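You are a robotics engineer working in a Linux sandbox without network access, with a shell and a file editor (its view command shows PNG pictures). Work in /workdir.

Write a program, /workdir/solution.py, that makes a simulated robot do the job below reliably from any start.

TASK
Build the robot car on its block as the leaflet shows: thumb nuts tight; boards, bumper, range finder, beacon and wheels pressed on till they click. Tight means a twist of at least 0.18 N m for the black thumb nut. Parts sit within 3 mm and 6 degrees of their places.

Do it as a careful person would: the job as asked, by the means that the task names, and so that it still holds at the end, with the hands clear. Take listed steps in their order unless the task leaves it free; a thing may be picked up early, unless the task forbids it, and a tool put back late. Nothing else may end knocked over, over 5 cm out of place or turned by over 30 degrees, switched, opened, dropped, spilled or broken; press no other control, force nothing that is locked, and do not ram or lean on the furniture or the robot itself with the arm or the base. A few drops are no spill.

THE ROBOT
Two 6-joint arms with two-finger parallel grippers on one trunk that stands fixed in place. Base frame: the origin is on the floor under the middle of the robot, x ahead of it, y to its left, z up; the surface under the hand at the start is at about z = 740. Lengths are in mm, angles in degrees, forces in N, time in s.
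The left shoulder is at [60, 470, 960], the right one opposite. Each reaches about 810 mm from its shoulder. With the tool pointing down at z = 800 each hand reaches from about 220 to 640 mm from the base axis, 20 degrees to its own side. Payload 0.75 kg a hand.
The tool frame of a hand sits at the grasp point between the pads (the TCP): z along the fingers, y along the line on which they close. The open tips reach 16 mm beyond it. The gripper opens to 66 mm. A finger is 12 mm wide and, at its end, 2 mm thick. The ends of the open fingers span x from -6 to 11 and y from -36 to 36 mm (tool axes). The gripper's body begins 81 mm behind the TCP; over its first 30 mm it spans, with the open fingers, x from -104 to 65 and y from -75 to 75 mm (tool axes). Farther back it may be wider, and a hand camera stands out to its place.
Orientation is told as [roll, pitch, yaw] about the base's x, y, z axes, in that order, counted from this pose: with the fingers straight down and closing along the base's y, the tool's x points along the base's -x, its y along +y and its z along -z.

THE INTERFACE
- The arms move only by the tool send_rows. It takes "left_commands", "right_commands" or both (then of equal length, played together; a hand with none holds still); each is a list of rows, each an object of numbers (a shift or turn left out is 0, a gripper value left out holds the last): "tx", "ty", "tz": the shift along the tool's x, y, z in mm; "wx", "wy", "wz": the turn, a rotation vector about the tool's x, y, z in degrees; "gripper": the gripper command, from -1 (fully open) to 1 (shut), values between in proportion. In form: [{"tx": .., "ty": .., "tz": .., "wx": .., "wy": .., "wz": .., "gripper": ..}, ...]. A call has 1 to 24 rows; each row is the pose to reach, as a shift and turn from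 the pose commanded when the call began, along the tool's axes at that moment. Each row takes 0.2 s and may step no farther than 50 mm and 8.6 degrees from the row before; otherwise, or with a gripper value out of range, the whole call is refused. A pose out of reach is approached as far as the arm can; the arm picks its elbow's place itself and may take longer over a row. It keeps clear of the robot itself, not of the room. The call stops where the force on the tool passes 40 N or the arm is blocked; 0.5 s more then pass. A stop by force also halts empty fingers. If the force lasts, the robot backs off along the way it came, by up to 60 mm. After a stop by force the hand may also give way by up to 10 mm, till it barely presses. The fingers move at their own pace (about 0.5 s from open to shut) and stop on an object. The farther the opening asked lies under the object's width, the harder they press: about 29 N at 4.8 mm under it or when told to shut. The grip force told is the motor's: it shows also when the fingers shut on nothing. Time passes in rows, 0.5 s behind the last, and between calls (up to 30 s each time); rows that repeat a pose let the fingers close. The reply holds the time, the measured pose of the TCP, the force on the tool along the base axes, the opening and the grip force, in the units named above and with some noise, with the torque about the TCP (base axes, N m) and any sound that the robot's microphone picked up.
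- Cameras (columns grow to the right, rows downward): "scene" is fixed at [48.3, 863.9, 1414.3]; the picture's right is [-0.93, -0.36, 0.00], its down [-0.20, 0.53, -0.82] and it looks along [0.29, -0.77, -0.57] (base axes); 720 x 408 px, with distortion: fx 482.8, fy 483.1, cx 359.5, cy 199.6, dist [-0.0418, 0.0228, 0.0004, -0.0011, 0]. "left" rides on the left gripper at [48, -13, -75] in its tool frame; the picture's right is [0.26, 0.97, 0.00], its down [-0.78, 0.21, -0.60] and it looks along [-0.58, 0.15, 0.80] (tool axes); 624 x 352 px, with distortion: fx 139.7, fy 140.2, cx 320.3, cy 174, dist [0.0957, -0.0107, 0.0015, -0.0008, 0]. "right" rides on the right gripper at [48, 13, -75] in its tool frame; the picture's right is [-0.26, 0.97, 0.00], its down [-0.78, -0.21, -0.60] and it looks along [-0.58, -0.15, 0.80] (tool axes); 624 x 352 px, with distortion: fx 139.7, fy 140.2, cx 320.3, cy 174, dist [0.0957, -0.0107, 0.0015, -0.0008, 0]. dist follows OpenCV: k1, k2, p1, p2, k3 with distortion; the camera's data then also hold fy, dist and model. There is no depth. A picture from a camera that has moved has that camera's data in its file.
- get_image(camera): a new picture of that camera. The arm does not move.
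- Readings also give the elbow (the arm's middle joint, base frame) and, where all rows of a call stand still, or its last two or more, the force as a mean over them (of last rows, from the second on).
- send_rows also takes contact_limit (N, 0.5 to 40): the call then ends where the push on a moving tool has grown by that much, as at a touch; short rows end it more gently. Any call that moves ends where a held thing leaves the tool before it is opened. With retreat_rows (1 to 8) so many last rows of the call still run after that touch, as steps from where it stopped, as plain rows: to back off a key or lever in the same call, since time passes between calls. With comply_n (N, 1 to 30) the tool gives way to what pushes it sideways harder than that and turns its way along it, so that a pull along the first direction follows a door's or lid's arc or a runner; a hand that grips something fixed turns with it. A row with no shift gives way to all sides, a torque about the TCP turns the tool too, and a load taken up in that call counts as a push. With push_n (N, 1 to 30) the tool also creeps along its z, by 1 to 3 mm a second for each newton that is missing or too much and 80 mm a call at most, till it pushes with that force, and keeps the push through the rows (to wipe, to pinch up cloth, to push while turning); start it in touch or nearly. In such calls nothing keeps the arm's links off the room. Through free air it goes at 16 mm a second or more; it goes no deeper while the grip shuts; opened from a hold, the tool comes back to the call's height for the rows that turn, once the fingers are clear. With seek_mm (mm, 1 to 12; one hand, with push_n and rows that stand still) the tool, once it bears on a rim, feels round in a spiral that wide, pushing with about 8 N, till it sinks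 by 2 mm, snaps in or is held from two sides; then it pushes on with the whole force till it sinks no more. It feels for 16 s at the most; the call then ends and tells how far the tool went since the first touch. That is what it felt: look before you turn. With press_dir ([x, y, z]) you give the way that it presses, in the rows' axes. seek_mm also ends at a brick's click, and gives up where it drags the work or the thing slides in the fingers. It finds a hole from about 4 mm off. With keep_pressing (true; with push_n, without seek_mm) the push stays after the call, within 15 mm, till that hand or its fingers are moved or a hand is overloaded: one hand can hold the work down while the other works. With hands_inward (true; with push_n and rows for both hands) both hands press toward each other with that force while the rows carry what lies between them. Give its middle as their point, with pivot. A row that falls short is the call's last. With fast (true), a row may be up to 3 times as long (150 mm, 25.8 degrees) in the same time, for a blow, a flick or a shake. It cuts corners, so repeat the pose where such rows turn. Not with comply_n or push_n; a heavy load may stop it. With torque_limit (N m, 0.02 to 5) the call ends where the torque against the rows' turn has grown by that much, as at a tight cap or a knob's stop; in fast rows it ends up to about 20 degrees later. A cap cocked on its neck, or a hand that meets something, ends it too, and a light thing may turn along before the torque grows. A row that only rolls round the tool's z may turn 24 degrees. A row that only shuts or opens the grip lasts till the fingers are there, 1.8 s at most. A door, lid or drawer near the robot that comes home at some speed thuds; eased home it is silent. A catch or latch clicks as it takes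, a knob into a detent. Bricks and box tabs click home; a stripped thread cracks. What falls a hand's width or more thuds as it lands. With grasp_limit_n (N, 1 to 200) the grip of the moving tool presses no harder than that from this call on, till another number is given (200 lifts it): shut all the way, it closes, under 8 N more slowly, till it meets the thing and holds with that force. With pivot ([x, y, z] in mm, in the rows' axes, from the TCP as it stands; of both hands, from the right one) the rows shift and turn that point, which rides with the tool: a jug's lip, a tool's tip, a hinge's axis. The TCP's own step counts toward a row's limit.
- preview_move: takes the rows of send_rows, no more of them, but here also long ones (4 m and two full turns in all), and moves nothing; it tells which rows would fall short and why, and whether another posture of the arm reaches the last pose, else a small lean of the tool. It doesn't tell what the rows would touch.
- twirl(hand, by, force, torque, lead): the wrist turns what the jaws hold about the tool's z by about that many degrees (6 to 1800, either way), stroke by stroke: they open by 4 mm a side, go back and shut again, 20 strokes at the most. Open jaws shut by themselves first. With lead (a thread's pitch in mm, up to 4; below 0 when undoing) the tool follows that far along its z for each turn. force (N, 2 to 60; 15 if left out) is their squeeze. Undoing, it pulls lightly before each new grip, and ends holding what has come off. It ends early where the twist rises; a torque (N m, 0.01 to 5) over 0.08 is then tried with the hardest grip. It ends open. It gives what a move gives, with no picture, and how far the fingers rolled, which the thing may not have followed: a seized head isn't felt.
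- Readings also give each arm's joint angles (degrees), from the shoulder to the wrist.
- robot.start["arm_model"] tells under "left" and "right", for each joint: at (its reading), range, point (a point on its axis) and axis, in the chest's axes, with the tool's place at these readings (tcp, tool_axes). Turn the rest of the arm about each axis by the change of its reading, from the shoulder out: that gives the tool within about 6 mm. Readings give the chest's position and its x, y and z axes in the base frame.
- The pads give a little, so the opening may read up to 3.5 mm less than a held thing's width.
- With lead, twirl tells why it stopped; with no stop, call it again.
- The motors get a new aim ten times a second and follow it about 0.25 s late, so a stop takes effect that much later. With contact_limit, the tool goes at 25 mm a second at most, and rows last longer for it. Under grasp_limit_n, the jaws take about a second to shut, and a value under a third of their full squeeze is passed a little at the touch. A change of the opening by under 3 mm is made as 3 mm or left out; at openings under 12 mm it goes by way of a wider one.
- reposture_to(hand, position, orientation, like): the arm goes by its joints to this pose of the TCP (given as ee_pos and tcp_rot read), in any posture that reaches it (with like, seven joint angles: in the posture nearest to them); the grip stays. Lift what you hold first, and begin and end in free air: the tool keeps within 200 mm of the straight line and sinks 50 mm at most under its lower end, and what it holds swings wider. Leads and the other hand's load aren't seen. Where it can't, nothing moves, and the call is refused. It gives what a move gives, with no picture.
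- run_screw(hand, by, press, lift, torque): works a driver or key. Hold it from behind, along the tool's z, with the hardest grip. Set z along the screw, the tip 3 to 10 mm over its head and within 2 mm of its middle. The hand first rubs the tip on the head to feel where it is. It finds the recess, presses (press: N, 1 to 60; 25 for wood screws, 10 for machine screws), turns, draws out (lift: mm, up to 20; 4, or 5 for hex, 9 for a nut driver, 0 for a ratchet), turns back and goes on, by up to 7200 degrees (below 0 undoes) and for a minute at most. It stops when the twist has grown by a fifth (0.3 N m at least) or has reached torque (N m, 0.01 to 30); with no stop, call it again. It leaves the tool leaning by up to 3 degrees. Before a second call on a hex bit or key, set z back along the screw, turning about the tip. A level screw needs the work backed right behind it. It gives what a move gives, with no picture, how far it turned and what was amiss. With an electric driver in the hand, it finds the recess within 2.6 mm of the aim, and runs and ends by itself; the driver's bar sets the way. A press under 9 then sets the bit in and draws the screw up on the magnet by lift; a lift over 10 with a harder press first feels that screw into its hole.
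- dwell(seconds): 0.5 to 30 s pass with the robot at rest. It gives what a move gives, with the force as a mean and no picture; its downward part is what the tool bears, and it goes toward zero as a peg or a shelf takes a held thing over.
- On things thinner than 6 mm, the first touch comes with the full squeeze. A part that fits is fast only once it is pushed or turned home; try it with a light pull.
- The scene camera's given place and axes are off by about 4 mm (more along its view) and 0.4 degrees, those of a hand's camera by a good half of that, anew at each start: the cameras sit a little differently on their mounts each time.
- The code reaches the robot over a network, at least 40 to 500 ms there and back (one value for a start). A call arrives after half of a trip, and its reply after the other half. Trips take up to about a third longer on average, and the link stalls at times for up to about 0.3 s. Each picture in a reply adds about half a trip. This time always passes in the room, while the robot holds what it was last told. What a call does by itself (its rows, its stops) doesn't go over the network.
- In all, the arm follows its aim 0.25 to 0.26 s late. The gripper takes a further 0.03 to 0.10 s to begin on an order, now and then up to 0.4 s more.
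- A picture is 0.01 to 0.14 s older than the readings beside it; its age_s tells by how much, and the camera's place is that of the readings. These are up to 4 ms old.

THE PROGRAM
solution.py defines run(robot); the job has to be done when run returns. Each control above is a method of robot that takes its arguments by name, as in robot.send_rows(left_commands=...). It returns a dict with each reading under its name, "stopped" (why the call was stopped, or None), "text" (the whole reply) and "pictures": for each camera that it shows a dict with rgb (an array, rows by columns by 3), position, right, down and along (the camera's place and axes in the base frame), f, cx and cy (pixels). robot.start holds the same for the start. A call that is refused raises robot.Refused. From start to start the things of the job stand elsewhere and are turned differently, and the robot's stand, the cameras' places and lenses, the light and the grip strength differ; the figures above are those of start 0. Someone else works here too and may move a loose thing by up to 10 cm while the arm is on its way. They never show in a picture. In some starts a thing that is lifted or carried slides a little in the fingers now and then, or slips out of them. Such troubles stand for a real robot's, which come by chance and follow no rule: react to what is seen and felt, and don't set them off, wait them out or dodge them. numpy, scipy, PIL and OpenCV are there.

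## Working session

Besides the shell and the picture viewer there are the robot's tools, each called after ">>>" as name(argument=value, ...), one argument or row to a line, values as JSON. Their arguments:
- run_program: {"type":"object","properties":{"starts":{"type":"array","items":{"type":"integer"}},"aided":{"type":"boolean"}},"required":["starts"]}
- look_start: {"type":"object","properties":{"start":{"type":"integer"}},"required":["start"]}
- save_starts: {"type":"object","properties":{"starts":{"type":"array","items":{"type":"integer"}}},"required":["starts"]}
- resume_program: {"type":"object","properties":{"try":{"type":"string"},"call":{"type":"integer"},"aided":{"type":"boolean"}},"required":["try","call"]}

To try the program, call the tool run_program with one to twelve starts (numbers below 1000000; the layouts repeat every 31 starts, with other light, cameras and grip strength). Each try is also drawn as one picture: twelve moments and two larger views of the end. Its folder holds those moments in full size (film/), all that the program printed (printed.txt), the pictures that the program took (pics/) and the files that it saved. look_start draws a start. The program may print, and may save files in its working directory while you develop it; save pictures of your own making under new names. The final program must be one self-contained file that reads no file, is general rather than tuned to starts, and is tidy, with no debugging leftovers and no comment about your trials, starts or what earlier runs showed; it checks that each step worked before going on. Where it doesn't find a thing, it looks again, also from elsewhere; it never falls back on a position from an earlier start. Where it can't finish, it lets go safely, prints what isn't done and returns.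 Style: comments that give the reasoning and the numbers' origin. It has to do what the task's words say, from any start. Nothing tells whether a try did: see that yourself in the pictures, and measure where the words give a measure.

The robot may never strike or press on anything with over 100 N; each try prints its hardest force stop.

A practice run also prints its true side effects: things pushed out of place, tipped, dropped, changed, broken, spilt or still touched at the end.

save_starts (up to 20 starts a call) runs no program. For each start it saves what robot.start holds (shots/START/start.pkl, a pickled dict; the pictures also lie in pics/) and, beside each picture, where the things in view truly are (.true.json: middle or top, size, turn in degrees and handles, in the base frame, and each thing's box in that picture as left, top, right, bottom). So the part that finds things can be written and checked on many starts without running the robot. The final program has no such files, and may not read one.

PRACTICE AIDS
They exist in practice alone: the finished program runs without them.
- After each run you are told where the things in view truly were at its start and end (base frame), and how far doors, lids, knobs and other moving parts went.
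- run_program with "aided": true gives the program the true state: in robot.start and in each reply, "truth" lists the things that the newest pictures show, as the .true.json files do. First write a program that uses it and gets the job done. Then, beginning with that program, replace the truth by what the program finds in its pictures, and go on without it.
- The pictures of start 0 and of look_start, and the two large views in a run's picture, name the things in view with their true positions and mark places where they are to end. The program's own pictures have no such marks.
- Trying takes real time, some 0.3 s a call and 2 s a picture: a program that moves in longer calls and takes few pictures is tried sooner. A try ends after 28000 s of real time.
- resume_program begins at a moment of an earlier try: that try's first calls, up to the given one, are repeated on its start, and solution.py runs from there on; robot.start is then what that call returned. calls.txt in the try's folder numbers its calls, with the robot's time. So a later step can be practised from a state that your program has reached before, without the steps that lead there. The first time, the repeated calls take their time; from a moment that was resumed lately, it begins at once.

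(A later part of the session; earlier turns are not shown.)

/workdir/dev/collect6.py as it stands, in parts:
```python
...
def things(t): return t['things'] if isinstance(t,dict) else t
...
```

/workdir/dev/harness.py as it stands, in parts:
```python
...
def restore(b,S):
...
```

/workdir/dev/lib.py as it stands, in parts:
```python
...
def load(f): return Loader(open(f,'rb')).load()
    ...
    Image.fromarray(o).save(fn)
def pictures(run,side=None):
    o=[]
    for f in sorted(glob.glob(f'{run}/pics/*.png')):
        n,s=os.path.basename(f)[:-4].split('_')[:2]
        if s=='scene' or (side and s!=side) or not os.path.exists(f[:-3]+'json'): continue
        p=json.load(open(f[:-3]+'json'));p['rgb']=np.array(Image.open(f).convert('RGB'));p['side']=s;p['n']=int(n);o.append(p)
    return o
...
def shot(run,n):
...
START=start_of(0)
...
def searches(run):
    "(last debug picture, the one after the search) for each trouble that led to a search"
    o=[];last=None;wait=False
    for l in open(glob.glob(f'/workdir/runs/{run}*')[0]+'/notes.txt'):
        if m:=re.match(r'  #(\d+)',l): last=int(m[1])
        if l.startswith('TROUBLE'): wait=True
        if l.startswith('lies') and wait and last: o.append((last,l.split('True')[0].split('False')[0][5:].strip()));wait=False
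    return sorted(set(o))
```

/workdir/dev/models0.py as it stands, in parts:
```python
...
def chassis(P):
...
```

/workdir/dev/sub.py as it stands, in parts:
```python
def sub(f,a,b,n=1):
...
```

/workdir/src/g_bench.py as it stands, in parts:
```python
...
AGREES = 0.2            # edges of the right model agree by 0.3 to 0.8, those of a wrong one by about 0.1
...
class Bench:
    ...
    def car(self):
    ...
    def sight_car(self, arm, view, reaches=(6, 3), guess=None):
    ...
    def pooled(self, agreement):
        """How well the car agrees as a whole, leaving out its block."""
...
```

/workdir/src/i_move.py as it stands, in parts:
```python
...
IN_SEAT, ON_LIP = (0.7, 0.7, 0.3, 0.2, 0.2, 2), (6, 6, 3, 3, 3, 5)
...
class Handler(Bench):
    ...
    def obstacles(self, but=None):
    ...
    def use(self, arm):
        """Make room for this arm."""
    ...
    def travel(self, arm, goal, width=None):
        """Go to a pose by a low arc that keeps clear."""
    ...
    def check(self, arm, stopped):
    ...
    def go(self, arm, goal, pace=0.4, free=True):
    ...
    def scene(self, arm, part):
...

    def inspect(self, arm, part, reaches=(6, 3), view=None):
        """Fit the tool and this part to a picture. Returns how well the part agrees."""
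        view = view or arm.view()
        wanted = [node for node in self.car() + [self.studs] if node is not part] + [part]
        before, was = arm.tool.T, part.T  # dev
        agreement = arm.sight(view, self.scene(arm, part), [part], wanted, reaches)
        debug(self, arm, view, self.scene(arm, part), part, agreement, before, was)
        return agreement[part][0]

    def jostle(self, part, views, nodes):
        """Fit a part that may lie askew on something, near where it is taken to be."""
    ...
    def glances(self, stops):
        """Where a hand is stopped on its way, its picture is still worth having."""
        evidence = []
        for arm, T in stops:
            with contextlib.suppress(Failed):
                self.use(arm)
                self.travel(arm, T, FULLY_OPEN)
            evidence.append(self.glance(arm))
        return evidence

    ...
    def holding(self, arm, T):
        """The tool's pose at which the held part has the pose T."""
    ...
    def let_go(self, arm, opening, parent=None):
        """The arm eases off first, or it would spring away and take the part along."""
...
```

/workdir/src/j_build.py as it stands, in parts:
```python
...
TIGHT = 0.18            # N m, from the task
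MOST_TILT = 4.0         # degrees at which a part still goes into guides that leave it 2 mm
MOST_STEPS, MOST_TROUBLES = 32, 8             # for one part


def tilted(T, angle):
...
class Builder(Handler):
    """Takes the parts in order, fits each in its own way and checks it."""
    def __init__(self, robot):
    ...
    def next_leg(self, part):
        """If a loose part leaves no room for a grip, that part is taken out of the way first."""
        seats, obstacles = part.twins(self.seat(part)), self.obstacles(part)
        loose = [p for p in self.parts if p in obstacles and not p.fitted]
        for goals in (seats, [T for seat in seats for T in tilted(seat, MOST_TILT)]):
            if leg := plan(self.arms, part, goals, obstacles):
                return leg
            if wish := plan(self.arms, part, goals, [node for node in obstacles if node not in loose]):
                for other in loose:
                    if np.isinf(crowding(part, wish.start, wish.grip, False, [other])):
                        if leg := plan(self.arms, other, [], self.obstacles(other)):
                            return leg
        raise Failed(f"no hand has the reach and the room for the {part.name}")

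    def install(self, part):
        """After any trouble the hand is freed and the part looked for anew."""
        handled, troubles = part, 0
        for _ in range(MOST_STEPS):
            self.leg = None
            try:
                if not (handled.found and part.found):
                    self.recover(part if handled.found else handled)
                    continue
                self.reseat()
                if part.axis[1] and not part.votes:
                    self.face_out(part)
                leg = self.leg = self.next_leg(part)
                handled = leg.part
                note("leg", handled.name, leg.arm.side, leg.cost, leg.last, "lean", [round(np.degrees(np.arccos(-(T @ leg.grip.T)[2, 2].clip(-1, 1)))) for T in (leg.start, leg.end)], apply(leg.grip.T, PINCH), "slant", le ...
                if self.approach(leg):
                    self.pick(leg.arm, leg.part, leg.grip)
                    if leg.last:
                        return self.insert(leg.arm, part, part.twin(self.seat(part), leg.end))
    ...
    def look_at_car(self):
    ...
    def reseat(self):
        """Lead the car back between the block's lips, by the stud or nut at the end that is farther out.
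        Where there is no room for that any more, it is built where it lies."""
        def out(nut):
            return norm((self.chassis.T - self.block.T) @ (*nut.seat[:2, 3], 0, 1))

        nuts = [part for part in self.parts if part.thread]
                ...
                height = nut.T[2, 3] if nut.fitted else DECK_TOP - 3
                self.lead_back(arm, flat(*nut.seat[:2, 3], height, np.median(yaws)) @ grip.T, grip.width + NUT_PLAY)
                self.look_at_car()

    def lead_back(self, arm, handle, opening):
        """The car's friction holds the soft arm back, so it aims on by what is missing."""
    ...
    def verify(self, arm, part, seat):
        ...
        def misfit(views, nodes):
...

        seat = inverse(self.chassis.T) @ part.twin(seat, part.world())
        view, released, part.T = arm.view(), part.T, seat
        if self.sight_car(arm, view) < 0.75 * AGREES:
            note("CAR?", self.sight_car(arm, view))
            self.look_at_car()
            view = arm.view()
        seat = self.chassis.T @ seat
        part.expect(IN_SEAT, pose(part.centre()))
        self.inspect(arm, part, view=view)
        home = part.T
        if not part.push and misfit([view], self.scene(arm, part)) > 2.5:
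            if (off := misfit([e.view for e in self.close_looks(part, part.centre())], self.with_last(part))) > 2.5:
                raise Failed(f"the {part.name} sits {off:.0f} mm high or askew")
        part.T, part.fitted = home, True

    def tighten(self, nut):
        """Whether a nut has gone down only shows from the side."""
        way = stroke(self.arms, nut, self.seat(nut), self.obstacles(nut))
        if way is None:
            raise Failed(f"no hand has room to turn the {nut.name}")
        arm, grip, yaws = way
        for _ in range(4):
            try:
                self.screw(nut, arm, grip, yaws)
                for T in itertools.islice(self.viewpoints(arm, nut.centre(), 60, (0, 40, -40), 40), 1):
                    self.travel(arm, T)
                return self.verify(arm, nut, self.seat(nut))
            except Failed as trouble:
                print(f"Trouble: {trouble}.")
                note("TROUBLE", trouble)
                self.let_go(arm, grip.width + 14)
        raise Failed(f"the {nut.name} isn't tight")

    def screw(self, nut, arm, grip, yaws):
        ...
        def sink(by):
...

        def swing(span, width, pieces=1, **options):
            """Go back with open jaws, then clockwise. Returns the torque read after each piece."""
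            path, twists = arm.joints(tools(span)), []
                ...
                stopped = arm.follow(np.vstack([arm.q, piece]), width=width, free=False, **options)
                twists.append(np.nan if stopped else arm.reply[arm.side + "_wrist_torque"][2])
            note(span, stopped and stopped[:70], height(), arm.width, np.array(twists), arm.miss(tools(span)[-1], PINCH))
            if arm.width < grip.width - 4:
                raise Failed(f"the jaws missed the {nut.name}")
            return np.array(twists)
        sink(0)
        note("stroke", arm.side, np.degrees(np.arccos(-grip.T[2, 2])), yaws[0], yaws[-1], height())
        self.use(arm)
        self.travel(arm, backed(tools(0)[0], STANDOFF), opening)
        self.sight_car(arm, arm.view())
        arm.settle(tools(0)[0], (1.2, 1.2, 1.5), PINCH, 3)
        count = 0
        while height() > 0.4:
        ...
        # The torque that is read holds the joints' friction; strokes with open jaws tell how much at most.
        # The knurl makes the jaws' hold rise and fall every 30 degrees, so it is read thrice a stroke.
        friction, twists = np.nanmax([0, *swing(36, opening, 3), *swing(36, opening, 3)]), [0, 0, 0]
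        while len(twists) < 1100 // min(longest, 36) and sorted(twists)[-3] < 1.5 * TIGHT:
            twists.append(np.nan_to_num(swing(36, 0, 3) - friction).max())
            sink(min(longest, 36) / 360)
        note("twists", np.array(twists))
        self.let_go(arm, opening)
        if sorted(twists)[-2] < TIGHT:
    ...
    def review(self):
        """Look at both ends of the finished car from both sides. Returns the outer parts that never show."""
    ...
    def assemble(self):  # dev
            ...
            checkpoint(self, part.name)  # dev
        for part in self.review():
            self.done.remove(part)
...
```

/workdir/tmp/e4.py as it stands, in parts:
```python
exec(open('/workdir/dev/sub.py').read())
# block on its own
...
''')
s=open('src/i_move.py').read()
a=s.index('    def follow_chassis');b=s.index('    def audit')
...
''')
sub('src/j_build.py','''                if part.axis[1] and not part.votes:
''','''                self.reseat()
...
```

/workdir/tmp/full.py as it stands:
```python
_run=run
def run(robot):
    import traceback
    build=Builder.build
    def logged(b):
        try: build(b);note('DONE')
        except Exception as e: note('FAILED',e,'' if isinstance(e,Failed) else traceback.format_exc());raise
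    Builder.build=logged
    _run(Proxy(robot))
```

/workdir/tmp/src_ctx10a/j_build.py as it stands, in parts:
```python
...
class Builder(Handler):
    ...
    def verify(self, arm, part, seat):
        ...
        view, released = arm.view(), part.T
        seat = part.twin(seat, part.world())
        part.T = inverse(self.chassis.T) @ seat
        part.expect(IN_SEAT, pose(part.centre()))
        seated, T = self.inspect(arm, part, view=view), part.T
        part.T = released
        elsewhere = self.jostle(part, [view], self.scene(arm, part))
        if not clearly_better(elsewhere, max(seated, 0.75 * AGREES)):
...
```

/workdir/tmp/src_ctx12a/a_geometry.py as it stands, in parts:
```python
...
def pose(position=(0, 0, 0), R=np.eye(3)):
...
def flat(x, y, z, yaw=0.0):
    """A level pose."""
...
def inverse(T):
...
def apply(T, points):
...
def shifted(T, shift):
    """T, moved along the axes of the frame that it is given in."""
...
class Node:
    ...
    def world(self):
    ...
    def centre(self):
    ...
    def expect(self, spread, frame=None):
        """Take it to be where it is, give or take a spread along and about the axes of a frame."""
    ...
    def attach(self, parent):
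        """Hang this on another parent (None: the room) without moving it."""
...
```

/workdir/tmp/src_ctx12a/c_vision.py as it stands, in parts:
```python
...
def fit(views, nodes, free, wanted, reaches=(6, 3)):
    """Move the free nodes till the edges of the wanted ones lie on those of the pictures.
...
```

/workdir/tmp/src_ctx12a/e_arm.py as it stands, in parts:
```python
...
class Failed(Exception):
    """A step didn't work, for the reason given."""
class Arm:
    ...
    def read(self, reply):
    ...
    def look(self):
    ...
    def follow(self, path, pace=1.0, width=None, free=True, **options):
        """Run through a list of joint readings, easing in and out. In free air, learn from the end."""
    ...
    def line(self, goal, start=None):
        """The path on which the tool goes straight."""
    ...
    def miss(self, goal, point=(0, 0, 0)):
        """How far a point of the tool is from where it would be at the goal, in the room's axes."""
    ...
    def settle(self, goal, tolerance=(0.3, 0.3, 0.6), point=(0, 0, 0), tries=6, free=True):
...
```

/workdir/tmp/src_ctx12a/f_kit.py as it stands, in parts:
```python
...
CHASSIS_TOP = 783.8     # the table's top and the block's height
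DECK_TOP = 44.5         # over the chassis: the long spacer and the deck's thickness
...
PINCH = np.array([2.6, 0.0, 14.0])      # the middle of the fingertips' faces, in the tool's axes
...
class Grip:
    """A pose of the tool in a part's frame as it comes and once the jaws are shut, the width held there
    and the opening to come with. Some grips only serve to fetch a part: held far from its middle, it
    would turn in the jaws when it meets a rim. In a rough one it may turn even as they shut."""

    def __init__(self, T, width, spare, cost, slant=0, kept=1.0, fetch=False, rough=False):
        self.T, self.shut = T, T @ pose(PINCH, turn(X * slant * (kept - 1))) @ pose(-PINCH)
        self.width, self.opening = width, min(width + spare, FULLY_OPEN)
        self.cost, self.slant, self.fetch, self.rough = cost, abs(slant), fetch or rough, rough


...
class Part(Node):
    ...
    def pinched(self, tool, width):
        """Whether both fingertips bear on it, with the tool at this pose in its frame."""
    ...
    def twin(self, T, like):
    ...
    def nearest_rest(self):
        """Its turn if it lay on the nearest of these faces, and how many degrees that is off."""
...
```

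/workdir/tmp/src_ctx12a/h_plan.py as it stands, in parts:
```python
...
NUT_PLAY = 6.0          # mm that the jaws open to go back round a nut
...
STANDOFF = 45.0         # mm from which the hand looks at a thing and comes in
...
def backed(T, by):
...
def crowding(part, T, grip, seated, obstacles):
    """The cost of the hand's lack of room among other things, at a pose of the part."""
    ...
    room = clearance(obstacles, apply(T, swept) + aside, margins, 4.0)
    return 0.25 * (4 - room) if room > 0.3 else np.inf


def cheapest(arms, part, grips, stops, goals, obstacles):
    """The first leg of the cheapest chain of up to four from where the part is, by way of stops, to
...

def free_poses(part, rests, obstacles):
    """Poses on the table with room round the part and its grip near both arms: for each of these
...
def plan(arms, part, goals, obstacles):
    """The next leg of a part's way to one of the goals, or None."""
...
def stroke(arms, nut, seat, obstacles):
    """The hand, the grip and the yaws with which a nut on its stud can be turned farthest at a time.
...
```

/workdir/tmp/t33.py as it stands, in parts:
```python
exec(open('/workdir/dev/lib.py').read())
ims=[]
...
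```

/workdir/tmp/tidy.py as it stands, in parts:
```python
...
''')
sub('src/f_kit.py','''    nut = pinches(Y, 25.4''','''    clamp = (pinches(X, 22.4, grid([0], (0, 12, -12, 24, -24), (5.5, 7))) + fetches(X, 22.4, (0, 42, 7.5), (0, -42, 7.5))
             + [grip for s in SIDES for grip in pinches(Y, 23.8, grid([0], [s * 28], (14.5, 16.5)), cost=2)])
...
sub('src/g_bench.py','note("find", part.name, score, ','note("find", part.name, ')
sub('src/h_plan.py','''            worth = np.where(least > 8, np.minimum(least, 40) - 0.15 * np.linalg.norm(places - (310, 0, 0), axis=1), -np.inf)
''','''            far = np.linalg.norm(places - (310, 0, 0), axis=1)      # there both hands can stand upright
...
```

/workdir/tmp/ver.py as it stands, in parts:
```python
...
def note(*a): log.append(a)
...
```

```bash
cd /workdir && cat > tmp/e5.py <<'E'
exec(open('/workdir/dev/sub.py').read())
J,I='src/j_build.py','src/i_move.py'
sub(I,'''    def inspect(self, arm, part, reaches=(6, 3), view=None):
        """Fit the tool and this part to a picture. Returns how well the part agrees."""
        view = view or arm.view()
''','''    def sight_both(self, arm, part, view, reaches=(6, 3)):
        """Fit the tool and this part to a picture. Returns how well the part agrees, and the car."""
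''')
sub(I,'''        return agreement[part][0]

    def jostle''','''        return agreement[part][0], self.pooled(agreement)

    def inspect(self, arm, part, reaches=(6, 3), view=None):
        return self.sight_both(arm, part, view or arm.view(), reaches)[0]

    def jostle''')
sub(J,'''        seat = inverse(self.chassis.T) @ part.twin(seat, part.world())
        view, released, part.T = arm.view(), part.T, seat
        if self.sight_car(arm, view) < 0.75 * AGREES:
            note("CAR?", self.sight_car(arm, view))
            self.look_at_car()
            view = arm.view()
        seat = self.chassis.T @ seat
        part.expect(IN_SEAT, pose(part.centre()))
        self.inspect(arm, part, view=view)
        home = part.T
''','''        seat = part.twin(seat, part.world())
        view, released, part.T = arm.view(), part.T, inverse(self.chassis.T) @ seat
        part.expect(IN_SEAT, pose(part.centre()))
        car_agrees, home = self.sight_both(arm, part, view)[1], part.T
        note("car", car_agrees)
''')
sub(J,'''        part.T, part.fitted = home, True

''','''        part.T, part.fitted = home, True
        if car_agrees < CAR_AGREES:
            self.look_at_car()

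''')
sub(J,'''MOST_STEPS, MOST_TROUBLES = 32, 8             # for one part
''','''MOST_STEPS, MOST_TROUBLES = 32, 8             # for one part
CAR_AGREES = 0.15       # a car that has been moved agrees by under 0.1, even half hidden by the hand
''')
sub(J,'''        way = stroke(self.arms, nut, self.seat(nut), self.obstacles(nut))
        if way is None:
            raise Failed(f"no hand has room to turn the {nut.name}")
        arm, grip, yaws = way
        for _ in range(4):
            try:
''','''        for _ in range(4):
            self.reseat()
            if not (way := stroke(self.arms, nut, self.seat(nut), self.obstacles(nut))):
                raise Failed(f"no hand has room to turn the {nut.name}")
            arm, grip, yaws = way
            try:
''')
sub(J,'''                self.let_go(arm, grip.width + 14)
        raise''','''                self.let_go(arm, grip.width + 14)
                self.look_at_car()
        raise''')
sub(J,'''        def swing(span, width, pieces=1, **options):
            """Go back with open jaws, then clockwise. Returns the torque read after each piece."""''',
'''        def swing(span, width, pieces=1, enough=np.inf, **options):
            """Go back with open jaws, then clockwise. Returns the torque read after each piece."""''')
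sub(J,'''                twists.append(np.nan if stopped else arm.reply[arm.side + "_wrist_torque"][2])
''','''                twists.append(np.nan if stopped else arm.reply[arm.side + "_wrist_torque"][2])
                if twists[-1] >= enough:
                    break
''')
sub(J,'''        sink(0)
        note("stroke"''','''        def look():
            note("car", agrees := self.sight_car(arm, arm.view()))  # dev
            if self.sight_car(arm, arm.view()) < CAR_AGREES:
                raise Failed("the car isn't where it was")

        sink(0)
        note("stroke"''')
sub(J,'''            note("car", agrees := self.sight_car(arm, arm.view()))  # dev
            if self.sight_car(arm, arm.view()) < CAR_AGREES:
''','''            if LOG("car", self.sight_car(arm, arm.view())) < CAR_AGREES:
''')
sub(J,'''        self.sight_car(arm, arm.view())
        arm.settle(tools''','''        look()
        arm.settle(tools''')
sub(J,'''                self.sight_car(arm, arm.view())
''','''                look()
''')
sub(J,'''        # The knurl makes the jaws' hold rise and fall every 30 degrees, so it is read thrice a stroke.
        friction, twists = np.nanmax([0, *swing(36, opening, 3), *swing(36, opening, 3)]), [0, 0, 0]
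        while len(twists) < 1100 // min(longest, 36) and sorted(twists)[-3] < 1.5 * TIGHT:
            twists.append(np.nan_to_num(swing(36, 0, 3) - friction).max())
            sink(min(longest, 36) / 360)
        note("twists", np.array(twists))
''','''        # The knurl makes the jaws' hold rise and fall every 30 degrees, so it is read thrice a stroke. Jaws
        # that slip for longer than that would walk off the nut and drag the car along.
        friction, twists = np.nanmax([0, *swing(36, opening, 3), *swing(36, opening, 3)]), np.zeros(2)
        while len(twists) < 1400 // min(longest, 36) and sum(twists >= TIGHT) < 10 and sum(twists >= 1.5 * TIGHT) < 3:
            twists = np.append(twists, np.nan_to_num(swing(36, 0, 3, friction + TIGHT) - friction).max())
            sink(min(longest, 36) / 360)
        note("twists", twists[twists > 0.1])
''')
sub(J,'''                self.lead_back(arm, flat(*nut.seat[:2, 3], height, np.median(yaws)) @ grip.T, grip.width + NUT_PLAY)
                self.look_at_car()
''','''                with contextlib.suppress(Failed):
                    self.lead_back(arm, flat(*nut.seat[:2, 3], height, np.median(yaws)) @ grip.T, grip.width + NUT_PLAY)
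                self.look_at_car()
''')
sub(J,'''        for part in self.review():''','''        self.reseat()
        for part in self.review():''')
E
python tmp/e5.py && cat dev/final.py dev/build.py
```

```text
"""python dev/final.py: src/* without the dev lines -> solution.py, with checks for unused names and long lines."""
import ast,glob,re,collections
s=''.join(open(f).read() for f in sorted(glob.glob('/workdir/src/*.py')))
s=re.sub(r'\bP\((-?[\d.]+)\)',r'\1',s)
lines=s.split('\n');drop=set()
for n in ast.walk(ast.parse(s)):
    if isinstance(n,ast.Expr):
        v=n.value.body if isinstance(n.value,ast.IfExp) else n.value
        if isinstance(v,ast.Call) and getattr(v.func,'id','') in('note','debug','checkpoint'): drop|=set(range(n.lineno-1,n.end_lineno))
for k,l in enumerate(lines):
    if l.endswith('# dev'):
        drop.add(k)
        if l.lstrip().startswith('def '): drop.add(k-1)
s='\n'.join(l for k,l in enumerate(lines) if k not in drop)
tree=ast.parse(s);open('/workdir/solution.py','w').write(s);print(len(s.splitlines()),'lines')
for k,l in enumerate(s.split('\n'),1):
    if len(l)>120: print('long',k,len(l),l.strip()[:60])
loads=collections.Counter(n.id for n in ast.walk(tree) if isinstance(n,ast.Name) and isinstance(n.ctx,ast.Load))
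attrs=collections.Counter(n.attr for n in ast.walk(tree) if isinstance(n,ast.Attribute) and isinstance(n.ctx,ast.Load))
for n in ast.walk(tree):
    if isinstance(n,(ast.FunctionDef,ast.ClassDef)) and not loads[n.name]+attrs[n.name] and n.name not in('run','__init__'): print('unused def',n.name)
    if isinstance(n,ast.Attribute) and isinstance(n.ctx,ast.Store) and not attrs[n.attr]: print('unused attr',n.attr)
    if isinstance(n,ast.FunctionDef):
        used={m.id for m in ast.walk(n) if isinstance(m,ast.Name) and isinstance(m.ctx,ast.Load)}
        names={m.id for m in ast.walk(n) if isinstance(m,ast.Name) and isinstance(m.ctx,ast.Store)}|{a.arg for a in n.args.args}
        for x in names-used-{'_','self'}: print('unused in',n.name,x)
for n in tree.body:
    if isinstance(n,ast.Assign):
        for m in ast.walk(n.targets[0]):
            if isinstance(m,ast.Name) and not loads[m.id]: print('unused global',m.id)
import builtins
known={m.id for m in ast.walk(tree) if isinstance(m,ast.Name) and isinstance(m.ctx,ast.Store)}|{a.arg for a in ast.walk(tree) if isinstance(a,ast.arg)}|{n.name for n in ast.walk(tree) if isinstance(n,(ast.FunctionDef,ast.ClassDef,ast.ExceptHandler))}|{(a.asname or a.name) for a in ast.walk(tree) if isinstance(a,ast.alias)}|set(dir(builtins))
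print('undefined',set(loads)-known)
"""python dev/build.py [dev script]: joins src/* into solution.py; with a script, appends the dev harness and it."""
import glob,re,sys
s=''.join(open(f).read() for f in sorted(glob.glob('/workdir/src/*.py')))
s=re.sub(r'\bP\((-?[\d.]+)\)',r'\1',s)
if len(sys.argv)>1: s+='\n\n'+open('/workdir/dev/harness.py').read()+'\n\n'+open(sys.argv[1]).read()
compile(s,'solution.py','exec');open('/workdir/solution.py','w').write(s);print(len(s.splitlines()),'lines')
```

```bash
cd /workdir && python - <<'E'
exec(open('/workdir/dev/sub.py').read())
sub('src/j_build.py','''            if LOG("car", self.sight_car(arm, arm.view())) < CAR_AGREES:
''','''            agreement = self.sight_car(arm, arm.view())
            note("car", agreement)
            if agreement < CAR_AGREES:
''')
E
cat > tmp/pool.py <<'E'
exec(open('/workdir/dev/lib.py').read())
import collections
R=collections.defaultdict(list)
for d in sorted(glob.glob('/workdir/runs/06[123]*')):
    run=os.path.basename(d);last=None
    for l in open(d+'/notes.txt'):
        if m:=re.match(r'  #(\d+)',l): last=int(m[1])
        if l.startswith('placed') and last:
            b,a,v,p=shot(run,last);b.block.attach(None);last=None
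            wanted=[n for n in b.car()+[b.studs] if n is not p]+[p]
            b.chassis.expect(IN_SEAT)
            ag=fit([v],b.scene(a,p),[b.chassis],wanted,(3,))
            R[p.name].append((b.pooled(ag),run[2:].replace('start',''),int(sum(ag[n][1] for n in b.car()[1:]))))
for k,v in R.items(): v.sort();print(k,len(v),' '.join(f'{x:.2f}({r},{n})' for x,r,n in v[:3]),f'med {v[len(v)//2][0]:.2f}')
E
timeout 550 python tmp/pool.py
```

```text
(no output)
```

```bash
cd /workdir && ls -d runs/06*; ls runs/063_start37 | head -20; ls runs/063_start37 | wc -l; grep -c placed runs/063_start37/notes.txt; df -h . | tail -1
```

```text
runs/060_start37
runs/061_start16
runs/061_start17
runs/061_start18
runs/061_start19
runs/061_start37
runs/062_start19
runs/062_start20
runs/062_start21
runs/062_start22
runs/062_start37
runs/063_start37
runs/063_start46
runs/063_start53
runs/063_start68
calls.txt
cp121.pkl
cp161.pkl
cp225.pkl
cp248.pkl
cp271.pkl
cp311.pkl
cp356.pkl
cp47.pkl
cp548.pkl
cp66.pkl
cp98.pkl
film
film.png
log.txt
moves.pkl
notes.txt
ov0049.jpg
ov0051.jpg
ov0056.jpg
206
10
/dev/vda        252G   16G   66G  20% /
```

```bash
cd /workdir && cat > tmp/pool.py <<'E'
exec(open('/workdir/dev/lib.py').read())
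import collections
R=collections.defaultdict(list);b=Builder(START)
for d in sorted(glob.glob('/workdir/runs/06[23]*')):
    run=os.path.basename(d);last=None
    for l in open(d+'/notes.txt'):
        if m:=re.match(r'  #(\d+)',l): last=int(m[1])
        if l.startswith('placed') and last:
            S=pickle.load(open(f'{d}/st{last}.pkl','rb'));restore(b,S);a=[x for x in b.arms if x.side==S['side']][0]
            v=a.view(START.start['pictures'][a.side]);v.image=S['image'].astype(np.float32);p=b.part(S['part'])
            b.block.attach(None);last=None
            wanted=[n for n in b.car()+[b.studs] if n is not p]+[p]
            b.chassis.expect(IN_SEAT)
            ag=fit([v],b.scene(a,p),[b.chassis],wanted,(3,))
            R[p.name].append((b.pooled(ag),run[2:].replace('start',''),int(sum(ag[n][1] for n in b.car()[1:]))))
for k,v in R.items(): v.sort();print(k,len(v),' '.join(f'{x:.2f}({r},{n})' for x,r,n in v[:3]),f'med {v[len(v)//2][0]:.2f}')
E
time timeout 550 python tmp/pool.py
```

```text
left motor 9 0.46(2_21,448) 0.50(2_22,403) 0.50(3_46,424) med 0.53
right motor 9 0.44(2_20,526) 0.46(2_22,575) 0.46(2_19,559) med 0.47
cell pack 9 0.40(2_22,606) 0.46(3_46,573) 0.47(3_53,604) med 0.50
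motor clamp 9 0.38(2_22,684) 0.38(3_68,764) 0.41(2_20,1081) med 0.46
long spacer 9 0.44(2_21,924) 0.44(3_46,743) 0.44(2_22,688) med 0.47
short spacer 7 0.13(2_22,962) 0.31(2_20,969) 0.35(3_68,1099) med 0.35
deck 7 0.38(2_21,204) 0.40(3_46,242) 0.43(2_22,197) med 0.43
front nut 14 0.09(3_37,820) 0.55(2_22,754) 0.55(2_19,737) med 0.61
rear nut 13 0.08(3_37,503) 0.44(3_68,344) 0.53(2_21,380) med 0.59
battery 6 0.31(2_22,645) 0.43(3_68,502) 0.46(3_46,912) med 0.49
real	0m10.317s
user	0m11.130s
sys	0m0.320s
```

```bash
cd /workdir && cat > tmp/e6.py <<'E'
exec(open('/workdir/dev/sub.py').read())
J,H,K='src/j_build.py','src/h_plan.py','src/f_kit.py'
sub(J,'''CAR_AGREES = 0.15       # a car that has been moved agrees by under 0.1, even half hidden by the hand
''','')
sub(J,'CAR_AGREES','AGREES',9)
sub(K,'''    def __init__(self, T, width, spare, cost, slant=0, kept=1.0, fetch=False, rough=False):''',
'''    def __init__(self, T, width, spare, cost, slant=0, kept=1.0, fetch=False, rough=False, room=0.3):''')
sub(K,'''        self.cost, self.slant, self.fetch, self.rough = cost, abs(slant), fetch or rough, rough
''','''        self.cost, self.slant, self.fetch, self.rough, self.room = cost, abs(slant), fetch or rough, rough, room
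''')
sub(K,'''In a rough one it may turn even as they shut."""''','''In a rough one it may turn even as they shut. room is
    the least that the hand has to keep from other things."""''')
sub(H,'''    return 0.25 * (4 - room) if room > 0.3 else np.inf
''','''    return 0.25 * (4 - room) if room > grip.room else np.inf
''')
sub(H,'''def free_poses(''','''def brushing(part):
    """Grips for a part in a nook: with the very tips, hardly open, and brushing its neighbours if need be."""
    return [Grip(backed(grip.T, by), grip.width, 5, grip.cost / 4, rough=True, room=-3.5)
            for grip in part.grips for by in (0, 2.5) if not grip.slant and part.pinched(backed(grip.T, by - 2), grip.width)]


def free_poses(''')
sub(J,'''        raise Failed(f"no hand has the reach and the room for the {part.name}")
''','''        stops = free_poses(part, [part.nearest_rest()[0]], obstacles)
        if not plan(self.arms, part, [], obstacles) and (leg := cheapest(self.arms, part, brushing(part), stops, [], obstacles)):
            return leg
        raise Failed(f"no hand has the reach and the room for the {part.name}")
''')
E
python tmp/e6.py; grep -nE "^lies|TROUBLE|checkpoint" runs/063_start53/notes.txt | tail -6; ls runs/063_start53/st*.pkl | sed 's/.*st//' | sort -n | tail -2
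```

```text
166:lies short spacer True 0.69 [611.  -1. 789.] [0.01 0.   1.  ] 42.80
167:TROUBLE no hand has the reach and the room for the short spacer
196:lies short spacer True 0.73 [611.  -1. 790.] [ 0.01 -0.    1.  ] 43.06
197:TROUBLE no hand has the reach and the room for the short spacer
230:lies short spacer True 0.69 [611.  -1. 790.] [ 0. -0.  1.] 43.19
231:TROUBLE no hand has the reach and the room for the short spacer
209.pkl
211.pkl
```

```bash
cd /workdir && sed -n 140,167p runs/063_start53/notes.txt | cut -c1-150; cat > tmp/t.py <<'E'
exec(open('/workdir/dev/lib.py').read())
b,a,v,p=shot('063_start53',211);b.block.attach(None)
for x in b.arms: x.held=None
p.parent=None;p.found=True
for xy in ((611,-1),(607,10),(615,-12),(600,0)):
    p.T=flat(*xy,CHASSIS_TOP);t=time.time()
    try:
        l=b.next_leg(p);print(xy,l.arm.side,l.cost,l.grip.room,apply(l.grip.T,PINCH),'lean',np.degrees(np.arccos(-(l.start@l.grip.T)[2,2])),4-4*crowding(p,l.start,l.grip,False,b.obstacles(p)),l.end[:3,3],time.time()-t)
    except Failed as e: print(xy,e,time.time()-t)
print(b.chassis.T[:3,3])
E
python tmp/t.py
```

```text
examine short spacer 0.25 0.19 0.05 [609.  -3. 790.] [-0.1  0.3  0.9]
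examine short spacer 0.27 0.07 -0.02 [610.  -4. 793.] [ 0.8 -0.4 -0.4]
examine short spacer 0.26 0.10 0.02 [610.   4. 795.] [ 0.3 -0.9  0.4]
examine short spacer 0.34 0.26 0.05 [611.  -1. 789.] [-0. -0.  1.]
examine short spacer 0.32 0.27 0.07 [611.  -1. 789.] [-0. -0.  1.]
examine short spacer 0.34 0.28 0.07 [611.  -1. 789.] [0. 0. 1.]
examine short spacer 0.09 0.12 -0.02 [437. -48. 758.] [ 0.  -0.1  1. ]
examine short spacer 0.10 0.14 -0.04 [436. -43. 761.] [-0.9 -0.2  0.5]
examine short spacer 0.09 0.16 -0.05 [436. -46. 754.] [-0.  -0.1 -1. ]
examine short spacer 0.08 0.11 -0.05 [437. -43. 762.] [-0.   0.9  0.4]
examine short spacer 0.11 0.16 0.05 [437. -45. 754.] [-0.1  0.1  1. ]
examine short spacer 0.10 0.15 -0.08 [439. -43. 761.] [0.8 0.1 0.6]
examine short spacer 0.09 0.13 -0.01 [437. -48. 757.] [-0. -0.  1.]
examine short spacer 0.07 0.09 -0.15 [440. -44. 761.] [-1.  -0.2 -0. ]
examine short spacer 0.05 0.12 -0.01 [436. -42. 763.] [ 0.1  1.  -0. ]
examine short spacer 0.05 0.11 0.01 [434. -43. 763.] [ 1.  0. -0.]
examine short spacer 0.06 0.12 0.02 [436. -45. 755.] [-0.1  1.   0. ]
examine short spacer 0.10 0.15 0.02 [438. -45. 757.] [-0.  0.  1.]
examine short spacer 0.02 0.06 -0.09 [419.   2. 786.] [-0.7  0.   0.7]
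examine short spacer 0.04 0.05 -0.01 [419.   4. 786.] [ 0. -0.  1.]
examine short spacer 0.03 0.04 -0.15 [419.   4. 784.] [ 0.9 -0.3  0.2]
examine short spacer 0.03 0.02 -0.10 [419.   0. 782.] [0. 0. 1.]
examine short spacer -0.03 0.03 -0.05 [417.   6. 786.] [ 1.  0. -0.]
examine short spacer -0.01 0.04 -0.07 [418.   0. 785.] [-0.3  1.  -0. ]
examine short spacer 0.04 0.06 0.01 [419.   4. 786.] [-0.  0.  1.]
examine short spacer 0.04 0.02 -0.15 [422.   4. 782.] [ 0.9 -0.4  0. ]
lies short spacer True 0.69 [611.  -1. 789.] [0.01 0.   1.  ] 42.80
TROUBLE no hand has the reach and the room for the short spacer
(611, -1) left 8.208336891331271 -3.5 [1.67 0.   9.36] lean 42.0 -3.443662519228634 [260.     0.   740.05] 60.23403716087341
(607, 10) left 8.5356978594507 -3.5 [0.  0.  7.5] lean 42.0 -3.1273705210759566 [260.     0.   740.05] 68.48746156692505
(615, -12) right 8.4442668232375 -3.5 [-1.67  0.    9.36] lean 42.00000000000002 -3.443726103603832 [310.   -50.   740.05] 44.89345169067383
(600, 0) left 8.112480161310494 -3.5 [-1.67  0.    9.36] lean 42.00000000000002 -3.44330175474479 [260.     0.   740.05] 78.02216124534607
[510.81  -5.6  783.8 ]
```

```bash
cd /workdir && cat > tmp/inj2.py <<'E'
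K=int(os.getcwd().split('start')[-1]);ONCE=[]
def drag(b,nut,by):
    arm,grip,yaws=stroke(b.arms,nut,b.seat(nut),b.obstacles(nut))
    height=nut.T[2,3] if nut.fitted else DECK_TOP-3
    T=b.chassis.T@flat(*nut.seat[:2,3],height,np.median(yaws))@grip.T;op=grip.width+NUT_PLAY
    b.use(arm);b.travel(arm,backed(T,STANDOFF),op);arm.settle(T,(1.2,1.2,1.5),PINCH,3);arm.grip(0)
    arm.follow(arm.line(shifted(T,Z*12)),.2,free=False);arm.follow(arm.line(shifted(T,Z*12+by)),.2,free=False);arm.follow(arm.line(shifted(T,Z*2+by)),.2,free=False)
    note('DRAGGED',arm.miss(T,PINCH));b.let_go(arm,op)
_screw=Builder.screw
def screw(b,nut,*a):
    _screw(b,nut,*a)
    if K==37 and not ONCE: ONCE.append(1);drag(b,nut,Y*12)
Builder.screw=screw
_insert=Builder.insert
def insert(b,arm,part,seat):
    if K==53 and part.name=='short spacer' and not ONCE:
        ONCE.append(1);T=shifted(seat,(26,0,0));b.travel(arm,b.holding(arm,shifted(T,Z*25)));b.go(arm,b.holding(arm,shifted(T,-Z*12)),.2,free=False)
        arm.grip(arm.width+6);arm.grip(0);note('DROP');arm.follow(arm.line(shifted(arm.tool.T,Z*35)),.3);b.check(arm,None)
    _insert(b,arm,part,seat)
    if K==38 and part.name=='motor clamp' and not ONCE: ONCE.append(1);drag(b,b.part('front nut'),-Y*12+X*4)
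Builder.insert=insert
E
cat tmp/inj2.py tmp/full.py > tmp/inj2f.py; python dev/build.py tmp/inj2f.py
```

```text
2773 lines
```

>>> run_program(
  starts=[37,38,53,99],
)

```text
start 37: the program ran to its end; ended at 2560 s after 1163 calls; force stops 0; side effects: none; picture: runs/064_start37/film.png
truly, at the start (base frame, mm): drive motor middle [662.0, 201.0, 751.0], turned -172.0 degrees; drive motor middle [607.0, -60.0, 751.0], turned -3.0 degrees; motor clamp middle [504.0, 213.0, 749.0], turned -55.0 degrees; cell pack middle [517.0, 329.0, 755.0], turned 46.0 degrees; short spacer middle [515.0, -46.0, 746.0], turned -110.0 degrees; long spacer middle [378.0, 178.0, 760.0], turned 81.0 degrees; car deck middle [512.0, -326.0, 771.0], turned -90.0 degrees; purple battery middle [571.0, 187.0, 763.0], turned -92.0 degrees; kit wheel middle [615.0, 270.0, 773.0], turned 101.0 degrees; kit wheel middle [703.0, -163.0, 773.0], turned 93.0 degrees; driver board middle [570.0, 401.0, 755.0], turned 93.0 degrees; bumper middle [653.0, 139.0, 750.0], turned 6.0 degrees; black thumb nut middle [416.0, -60.0, 747.0], turned 28.0 degrees; black thumb nut middle [427.0, 258.0, 747.0], turned -111.0 degrees; kit breadboard middle [353.0, 82.0, 745.0], turned -45.0 degrees; controller board middle [509.0, -150.0, 750.0], turned -152.0 degrees
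truly, at the end (base frame, mm): drive motor middle [620.0, 95.0, 795.0], turned 21.0 degrees; drive motor middle [620.0, 5.0, 795.0], turned 165.0 degrees; motor clamp middle [637.0, 50.0, 809.0], turned 91.0 degrees; cell pack middle [567.0, 51.0, 799.0], turned -90.0 degrees; car deck middle [562.0, 50.0, 834.0], turned -90.0 degrees; purple battery middle [663.0, 49.0, 850.0], turned -90.0 degrees; kit wheel middle [641.0, 120.0, 795.0], turned 1.0 degrees; kit wheel middle [641.0, -19.0, 795.0], turned 1.0 degrees; driver board middle [521.0, 50.0, 799.0], turned -90.0 degrees; bumper middle [458.0, 50.0, 794.0], turned -91.0 degrees; black thumb nut middle [487.0, 50.0, 835.0], turned -13.0 degrees; black thumb nut middle [637.0, 50.0, 834.0], turned 67.0 degrees; kit breadboard middle [527.0, 50.0, 832.0], turned -91.0 degrees; controller board middle [590.0, 49.0, 837.0], turned -91.0 degrees; range finder middle [459.0, 50.0, 842.0], turned -90.0 degrees; beacon middle [488.0, 20.0, 844.0], turned -169.0 degrees
Trouble: the right motor isn't where it was.
The front nut took a twist of 0.24 N m.
The rear nut took a twist of 0.33 N m.
Trouble: the left wheel doesn't show where it should be in the jaws.
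Trouble: the left wheel doesn't show where it should be in the jaws.
Trouble: the left wheel is caught.
The car is built.

start 38: the program ran to its end; ended at 2192 s after 932 calls; force stops 0; side effects: none; picture: runs/064_start38/film.png
truly, at the start (base frame, mm): drive motor middle [588.0, 119.0, 751.0], turned -169.0 degrees; drive motor middle [609.0, -175.0, 751.0], turned 32.0 degrees; motor clamp middle [690.0, 235.0, 749.0], turned 11.0 degrees; cell pack middle [509.0, 96.0, 755.0], turned -87.0 degrees; short spacer middle [376.0, 242.0, 746.0], turned -87.0 degrees; long spacer middle [460.0, 66.0, 760.0], turned 176.0 degrees; car deck middle [614.0, -431.0, 771.0], turned -100.0 degrees; purple battery middle [340.0, 210.0, 763.0], turned -68.0 degrees; kit wheel middle [522.0, 177.0, 773.0], turned 89.0 degrees; kit wheel middle [588.0, -266.0, 773.0], turned 95.0 degrees; driver board middle [492.0, 289.0, 755.0], turned -127.0 degrees; bumper middle [296.0, -79.0, 750.0], turned 24.0 degrees; black thumb nut middle [352.0, -265.0, 747.0], turned -109.0 degrees; black thumb nut middle [390.0, -151.0, 747.0], turned 59.0 degrees; kit breadboard middle [333.0, 54.0, 745.0], turned -5.0 degrees; controller board middle [476.0, -245.0, 750.0], turned -116.0 degrees
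truly, at the end (base frame, mm): drive motor middle [569.0, -4.0, 795.0], turned 22.0 degrees; drive motor middle [570.0, -94.0, 795.0], turned 164.0 degrees; motor clamp middle [587.0, -49.0, 809.0], turned 91.0 degrees; cell pack middle [517.0, -49.0, 799.0], turned -90.0 degrees; car deck middle [512.0, -49.0, 834.0], turned -90.0 degrees; purple battery middle [614.0, -49.0, 850.0], turned 90.0 degrees; kit wheel middle [590.0, 20.0, 795.0], turned -180.0 degrees; kit wheel middle [591.0, -119.0, 795.0], turned 0.0 degrees; bumper middle [408.0, -49.0, 794.0], turned -90.0 degrees; black thumb nut middle [587.0, -49.0, 834.0], turned 2.0 degrees; black thumb nut middle [437.0, -49.0, 835.0], turned 47.0 degrees; kit breadboard middle [477.0, -49.0, 832.0], turned -90.0 degrees; controller board middle [540.0, -50.0, 837.0], turned -90.0 degrees; range finder middle [409.0, -49.0, 842.0], turned -90.0 degrees; beacon middle [438.0, -79.0, 844.0], turned -89.0 degrees; car chassis middle [512.0, -49.0, 802.0], turned -90.0 degrees
The front nut took a twist of 0.29 N m.
The rear nut took a twist of 0.29 N m.
Trouble: the left wheel fell out of the jaws.
The car is built.

start 53: the program ran to its end; ended at 1080 s after 369 calls; force stops 0; side effects: none; picture: runs/064_start53/film.png
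truly, at the start (base frame, mm): drive motor middle [530.0, 115.0, 751.0], turned 179.0 degrees; drive motor middle [563.0, -133.0, 751.0], turned 12.0 degrees; motor clamp middle [357.0, 139.0, 749.0], turned -8.0 degrees; cell pack middle [406.0, 318.0, 755.0], turned 121.0 degrees; short spacer middle [664.0, 228.0, 746.0], turned 141.0 degrees; long spacer middle [678.0, 294.0, 760.0], turned -2.0 degrees; car deck middle [589.0, -403.0, 771.0], turned -98.0 degrees; purple battery middle [447.0, 125.0, 763.0], turned -39.0 degrees; kit wheel middle [539.0, 211.0, 773.0], turned 51.0 degrees; kit wheel middle [621.0, -197.0, 773.0], turned 84.0 degrees; driver board middle [428.0, 437.0, 755.0], turned 45.0 degrees; bumper middle [288.0, -14.0, 750.0], turned -141.0 degrees; black thumb nut middle [416.0, -311.0, 747.0], turned 159.0 degrees; black thumb nut middle [655.0, -66.0, 747.0], turned 67.0 degrees; kit breadboard middle [461.0, -159.0, 745.0], turned -97.0 degrees; controller board middle [492.0, -261.0, 750.0], turned 171.0 degrees
truly, at the end (base frame, mm): drive motor middle [570.0, 45.0, 795.0], turned 179.0 degrees; drive motor middle [569.0, -45.0, 795.0], turned 1.0 degrees; motor clamp middle [587.0, -1.0, 810.0], turned 89.0 degrees; cell pack middle [517.0, 0.0, 799.0], turned -90.0 degrees; short spacer middle [664.0, 228.0, 746.0], turned 141.0 degrees; long spacer middle [678.0, 294.0, 760.0], turned -2.0 degrees; car deck middle [589.0, -403.0, 771.0], turned -98.0 degrees; purple battery middle [447.0, 125.0, 763.0], turned -39.0 degrees; kit wheel middle [539.0, 211.0, 773.0], turned 51.0 degrees; kit wheel middle [621.0, -197.0, 773.0], turned 84.0 degrees; driver board middle [304.0, -7.0, 759.0], turned 34.0 degrees; bumper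 middle [408.0, 1.0, 794.0], turned -91.0 degrees; black thumb nut middle [416.0, -311.0, 747.0], turned 159.0 degrees; black thumb nut middle [655.0, -66.0, 747.0], turned 67.0 degrees; kit breadboard middle [461.0, -159.0, 745.0], turned -97.0 degrees; controller board middle [492.0, -261.0, 750.0], turned 171.0 degrees
Trouble: the driver board fell out of the jaws.
Trouble: the driver board isn't where it was.
Trouble: the driver board isn't where it was.
Trouble: the driver board isn't where it was.
Trouble: the driver board isn't where it was.
Trouble: the driver board isn't where it was.
Trouble: the driver board isn't where it was.
Trouble: the driver board isn't where it was.
Stopped: the driver board couldn't be fitted.
Not done: driver board, long spacer, short spacer, deck, front nut, rear nut, controller board, breadboard, battery, beacon, range finder, left wheel, right wheel.

start 99: the program ran to its end; ended at 2267 s after 1040 calls; force stops 0; side effects: none; picture: runs/064_start99/film.png
truly, at the start (base frame, mm): drive motor middle [662.0, 201.0, 751.0], turned -172.0 degrees; drive motor middle [607.0, -60.0, 751.0], turned -3.0 degrees; motor clamp middle [504.0, 213.0, 749.0], turned -55.0 degrees; cell pack middle [517.0, 329.0, 755.0], turned 46.0 degrees; short spacer middle [515.0, -46.0, 746.0], turned -110.0 degrees; long spacer middle [378.0, 178.0, 760.0], turned 81.0 degrees; car deck middle [512.0, -326.0, 771.0], turned -90.0 degrees; purple battery middle [571.0, 187.0, 763.0], turned -92.0 degrees; kit wheel middle [615.0, 270.0, 773.0], turned 101.0 degrees; kit wheel middle [703.0, -163.0, 773.0], turned 93.0 degrees; driver board middle [570.0, 401.0, 755.0], turned 93.0 degrees; bumper middle [653.0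, 139.0, 750.0], turned 6.0 degrees; black thumb nut middle [416.0, -60.0, 747.0], turned 28.0 degrees; black thumb nut middle [427.0, 258.0, 747.0], turned -111.0 degrees; kit breadboard middle [353.0, 82.0, 745.0], turned -45.0 degrees; controller board middle [509.0, -150.0, 750.0], turned -152.0 degrees
truly, at the end (base frame, mm): drive motor middle [620.0, 95.0, 795.0], turned 15.0 degrees; drive motor middle [620.0, 5.0, 795.0], turned 162.0 degrees; motor clamp middle [637.0, 50.0, 809.0], turned 89.0 degrees; cell pack middle [567.0, 50.0, 799.0], turned -90.0 degrees; long spacer middle [487.0, 51.0, 804.0], turned 34.0 degrees; car deck middle [562.0, 51.0, 834.0], turned -90.0 degrees; purple battery middle [664.0, 51.0, 850.0], turned -90.0 degrees; kit wheel middle [641.0, 120.0, 795.0], turned 180.0 degrees; kit wheel middle [641.0, -19.0, 795.0], turned -180.0 degrees; driver board middle [521.0, 50.0, 799.0], turned -90.0 degrees; bumper middle [458.0, 50.0, 794.0], turned -91.0 degrees; black thumb nut middle [487.0, 50.0, 835.0], turned -7.0 degrees; black thumb nut middle [637.0, 50.0, 834.0], turned 69.0 degrees; kit breadboard middle [527.0, 51.0, 832.0], turned -91.0 degrees; controller board middle [590.0, 50.0, 837.0], turned -91.0 degrees; range finder middle [459.0, 51.0, 842.0], turned -89.0 degrees
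The front nut took a twist of 0.35 N m.
The rear nut took a twist of 0.39 N m.
Trouble: the right wheel fell out of the jaws.
The car is built.
```

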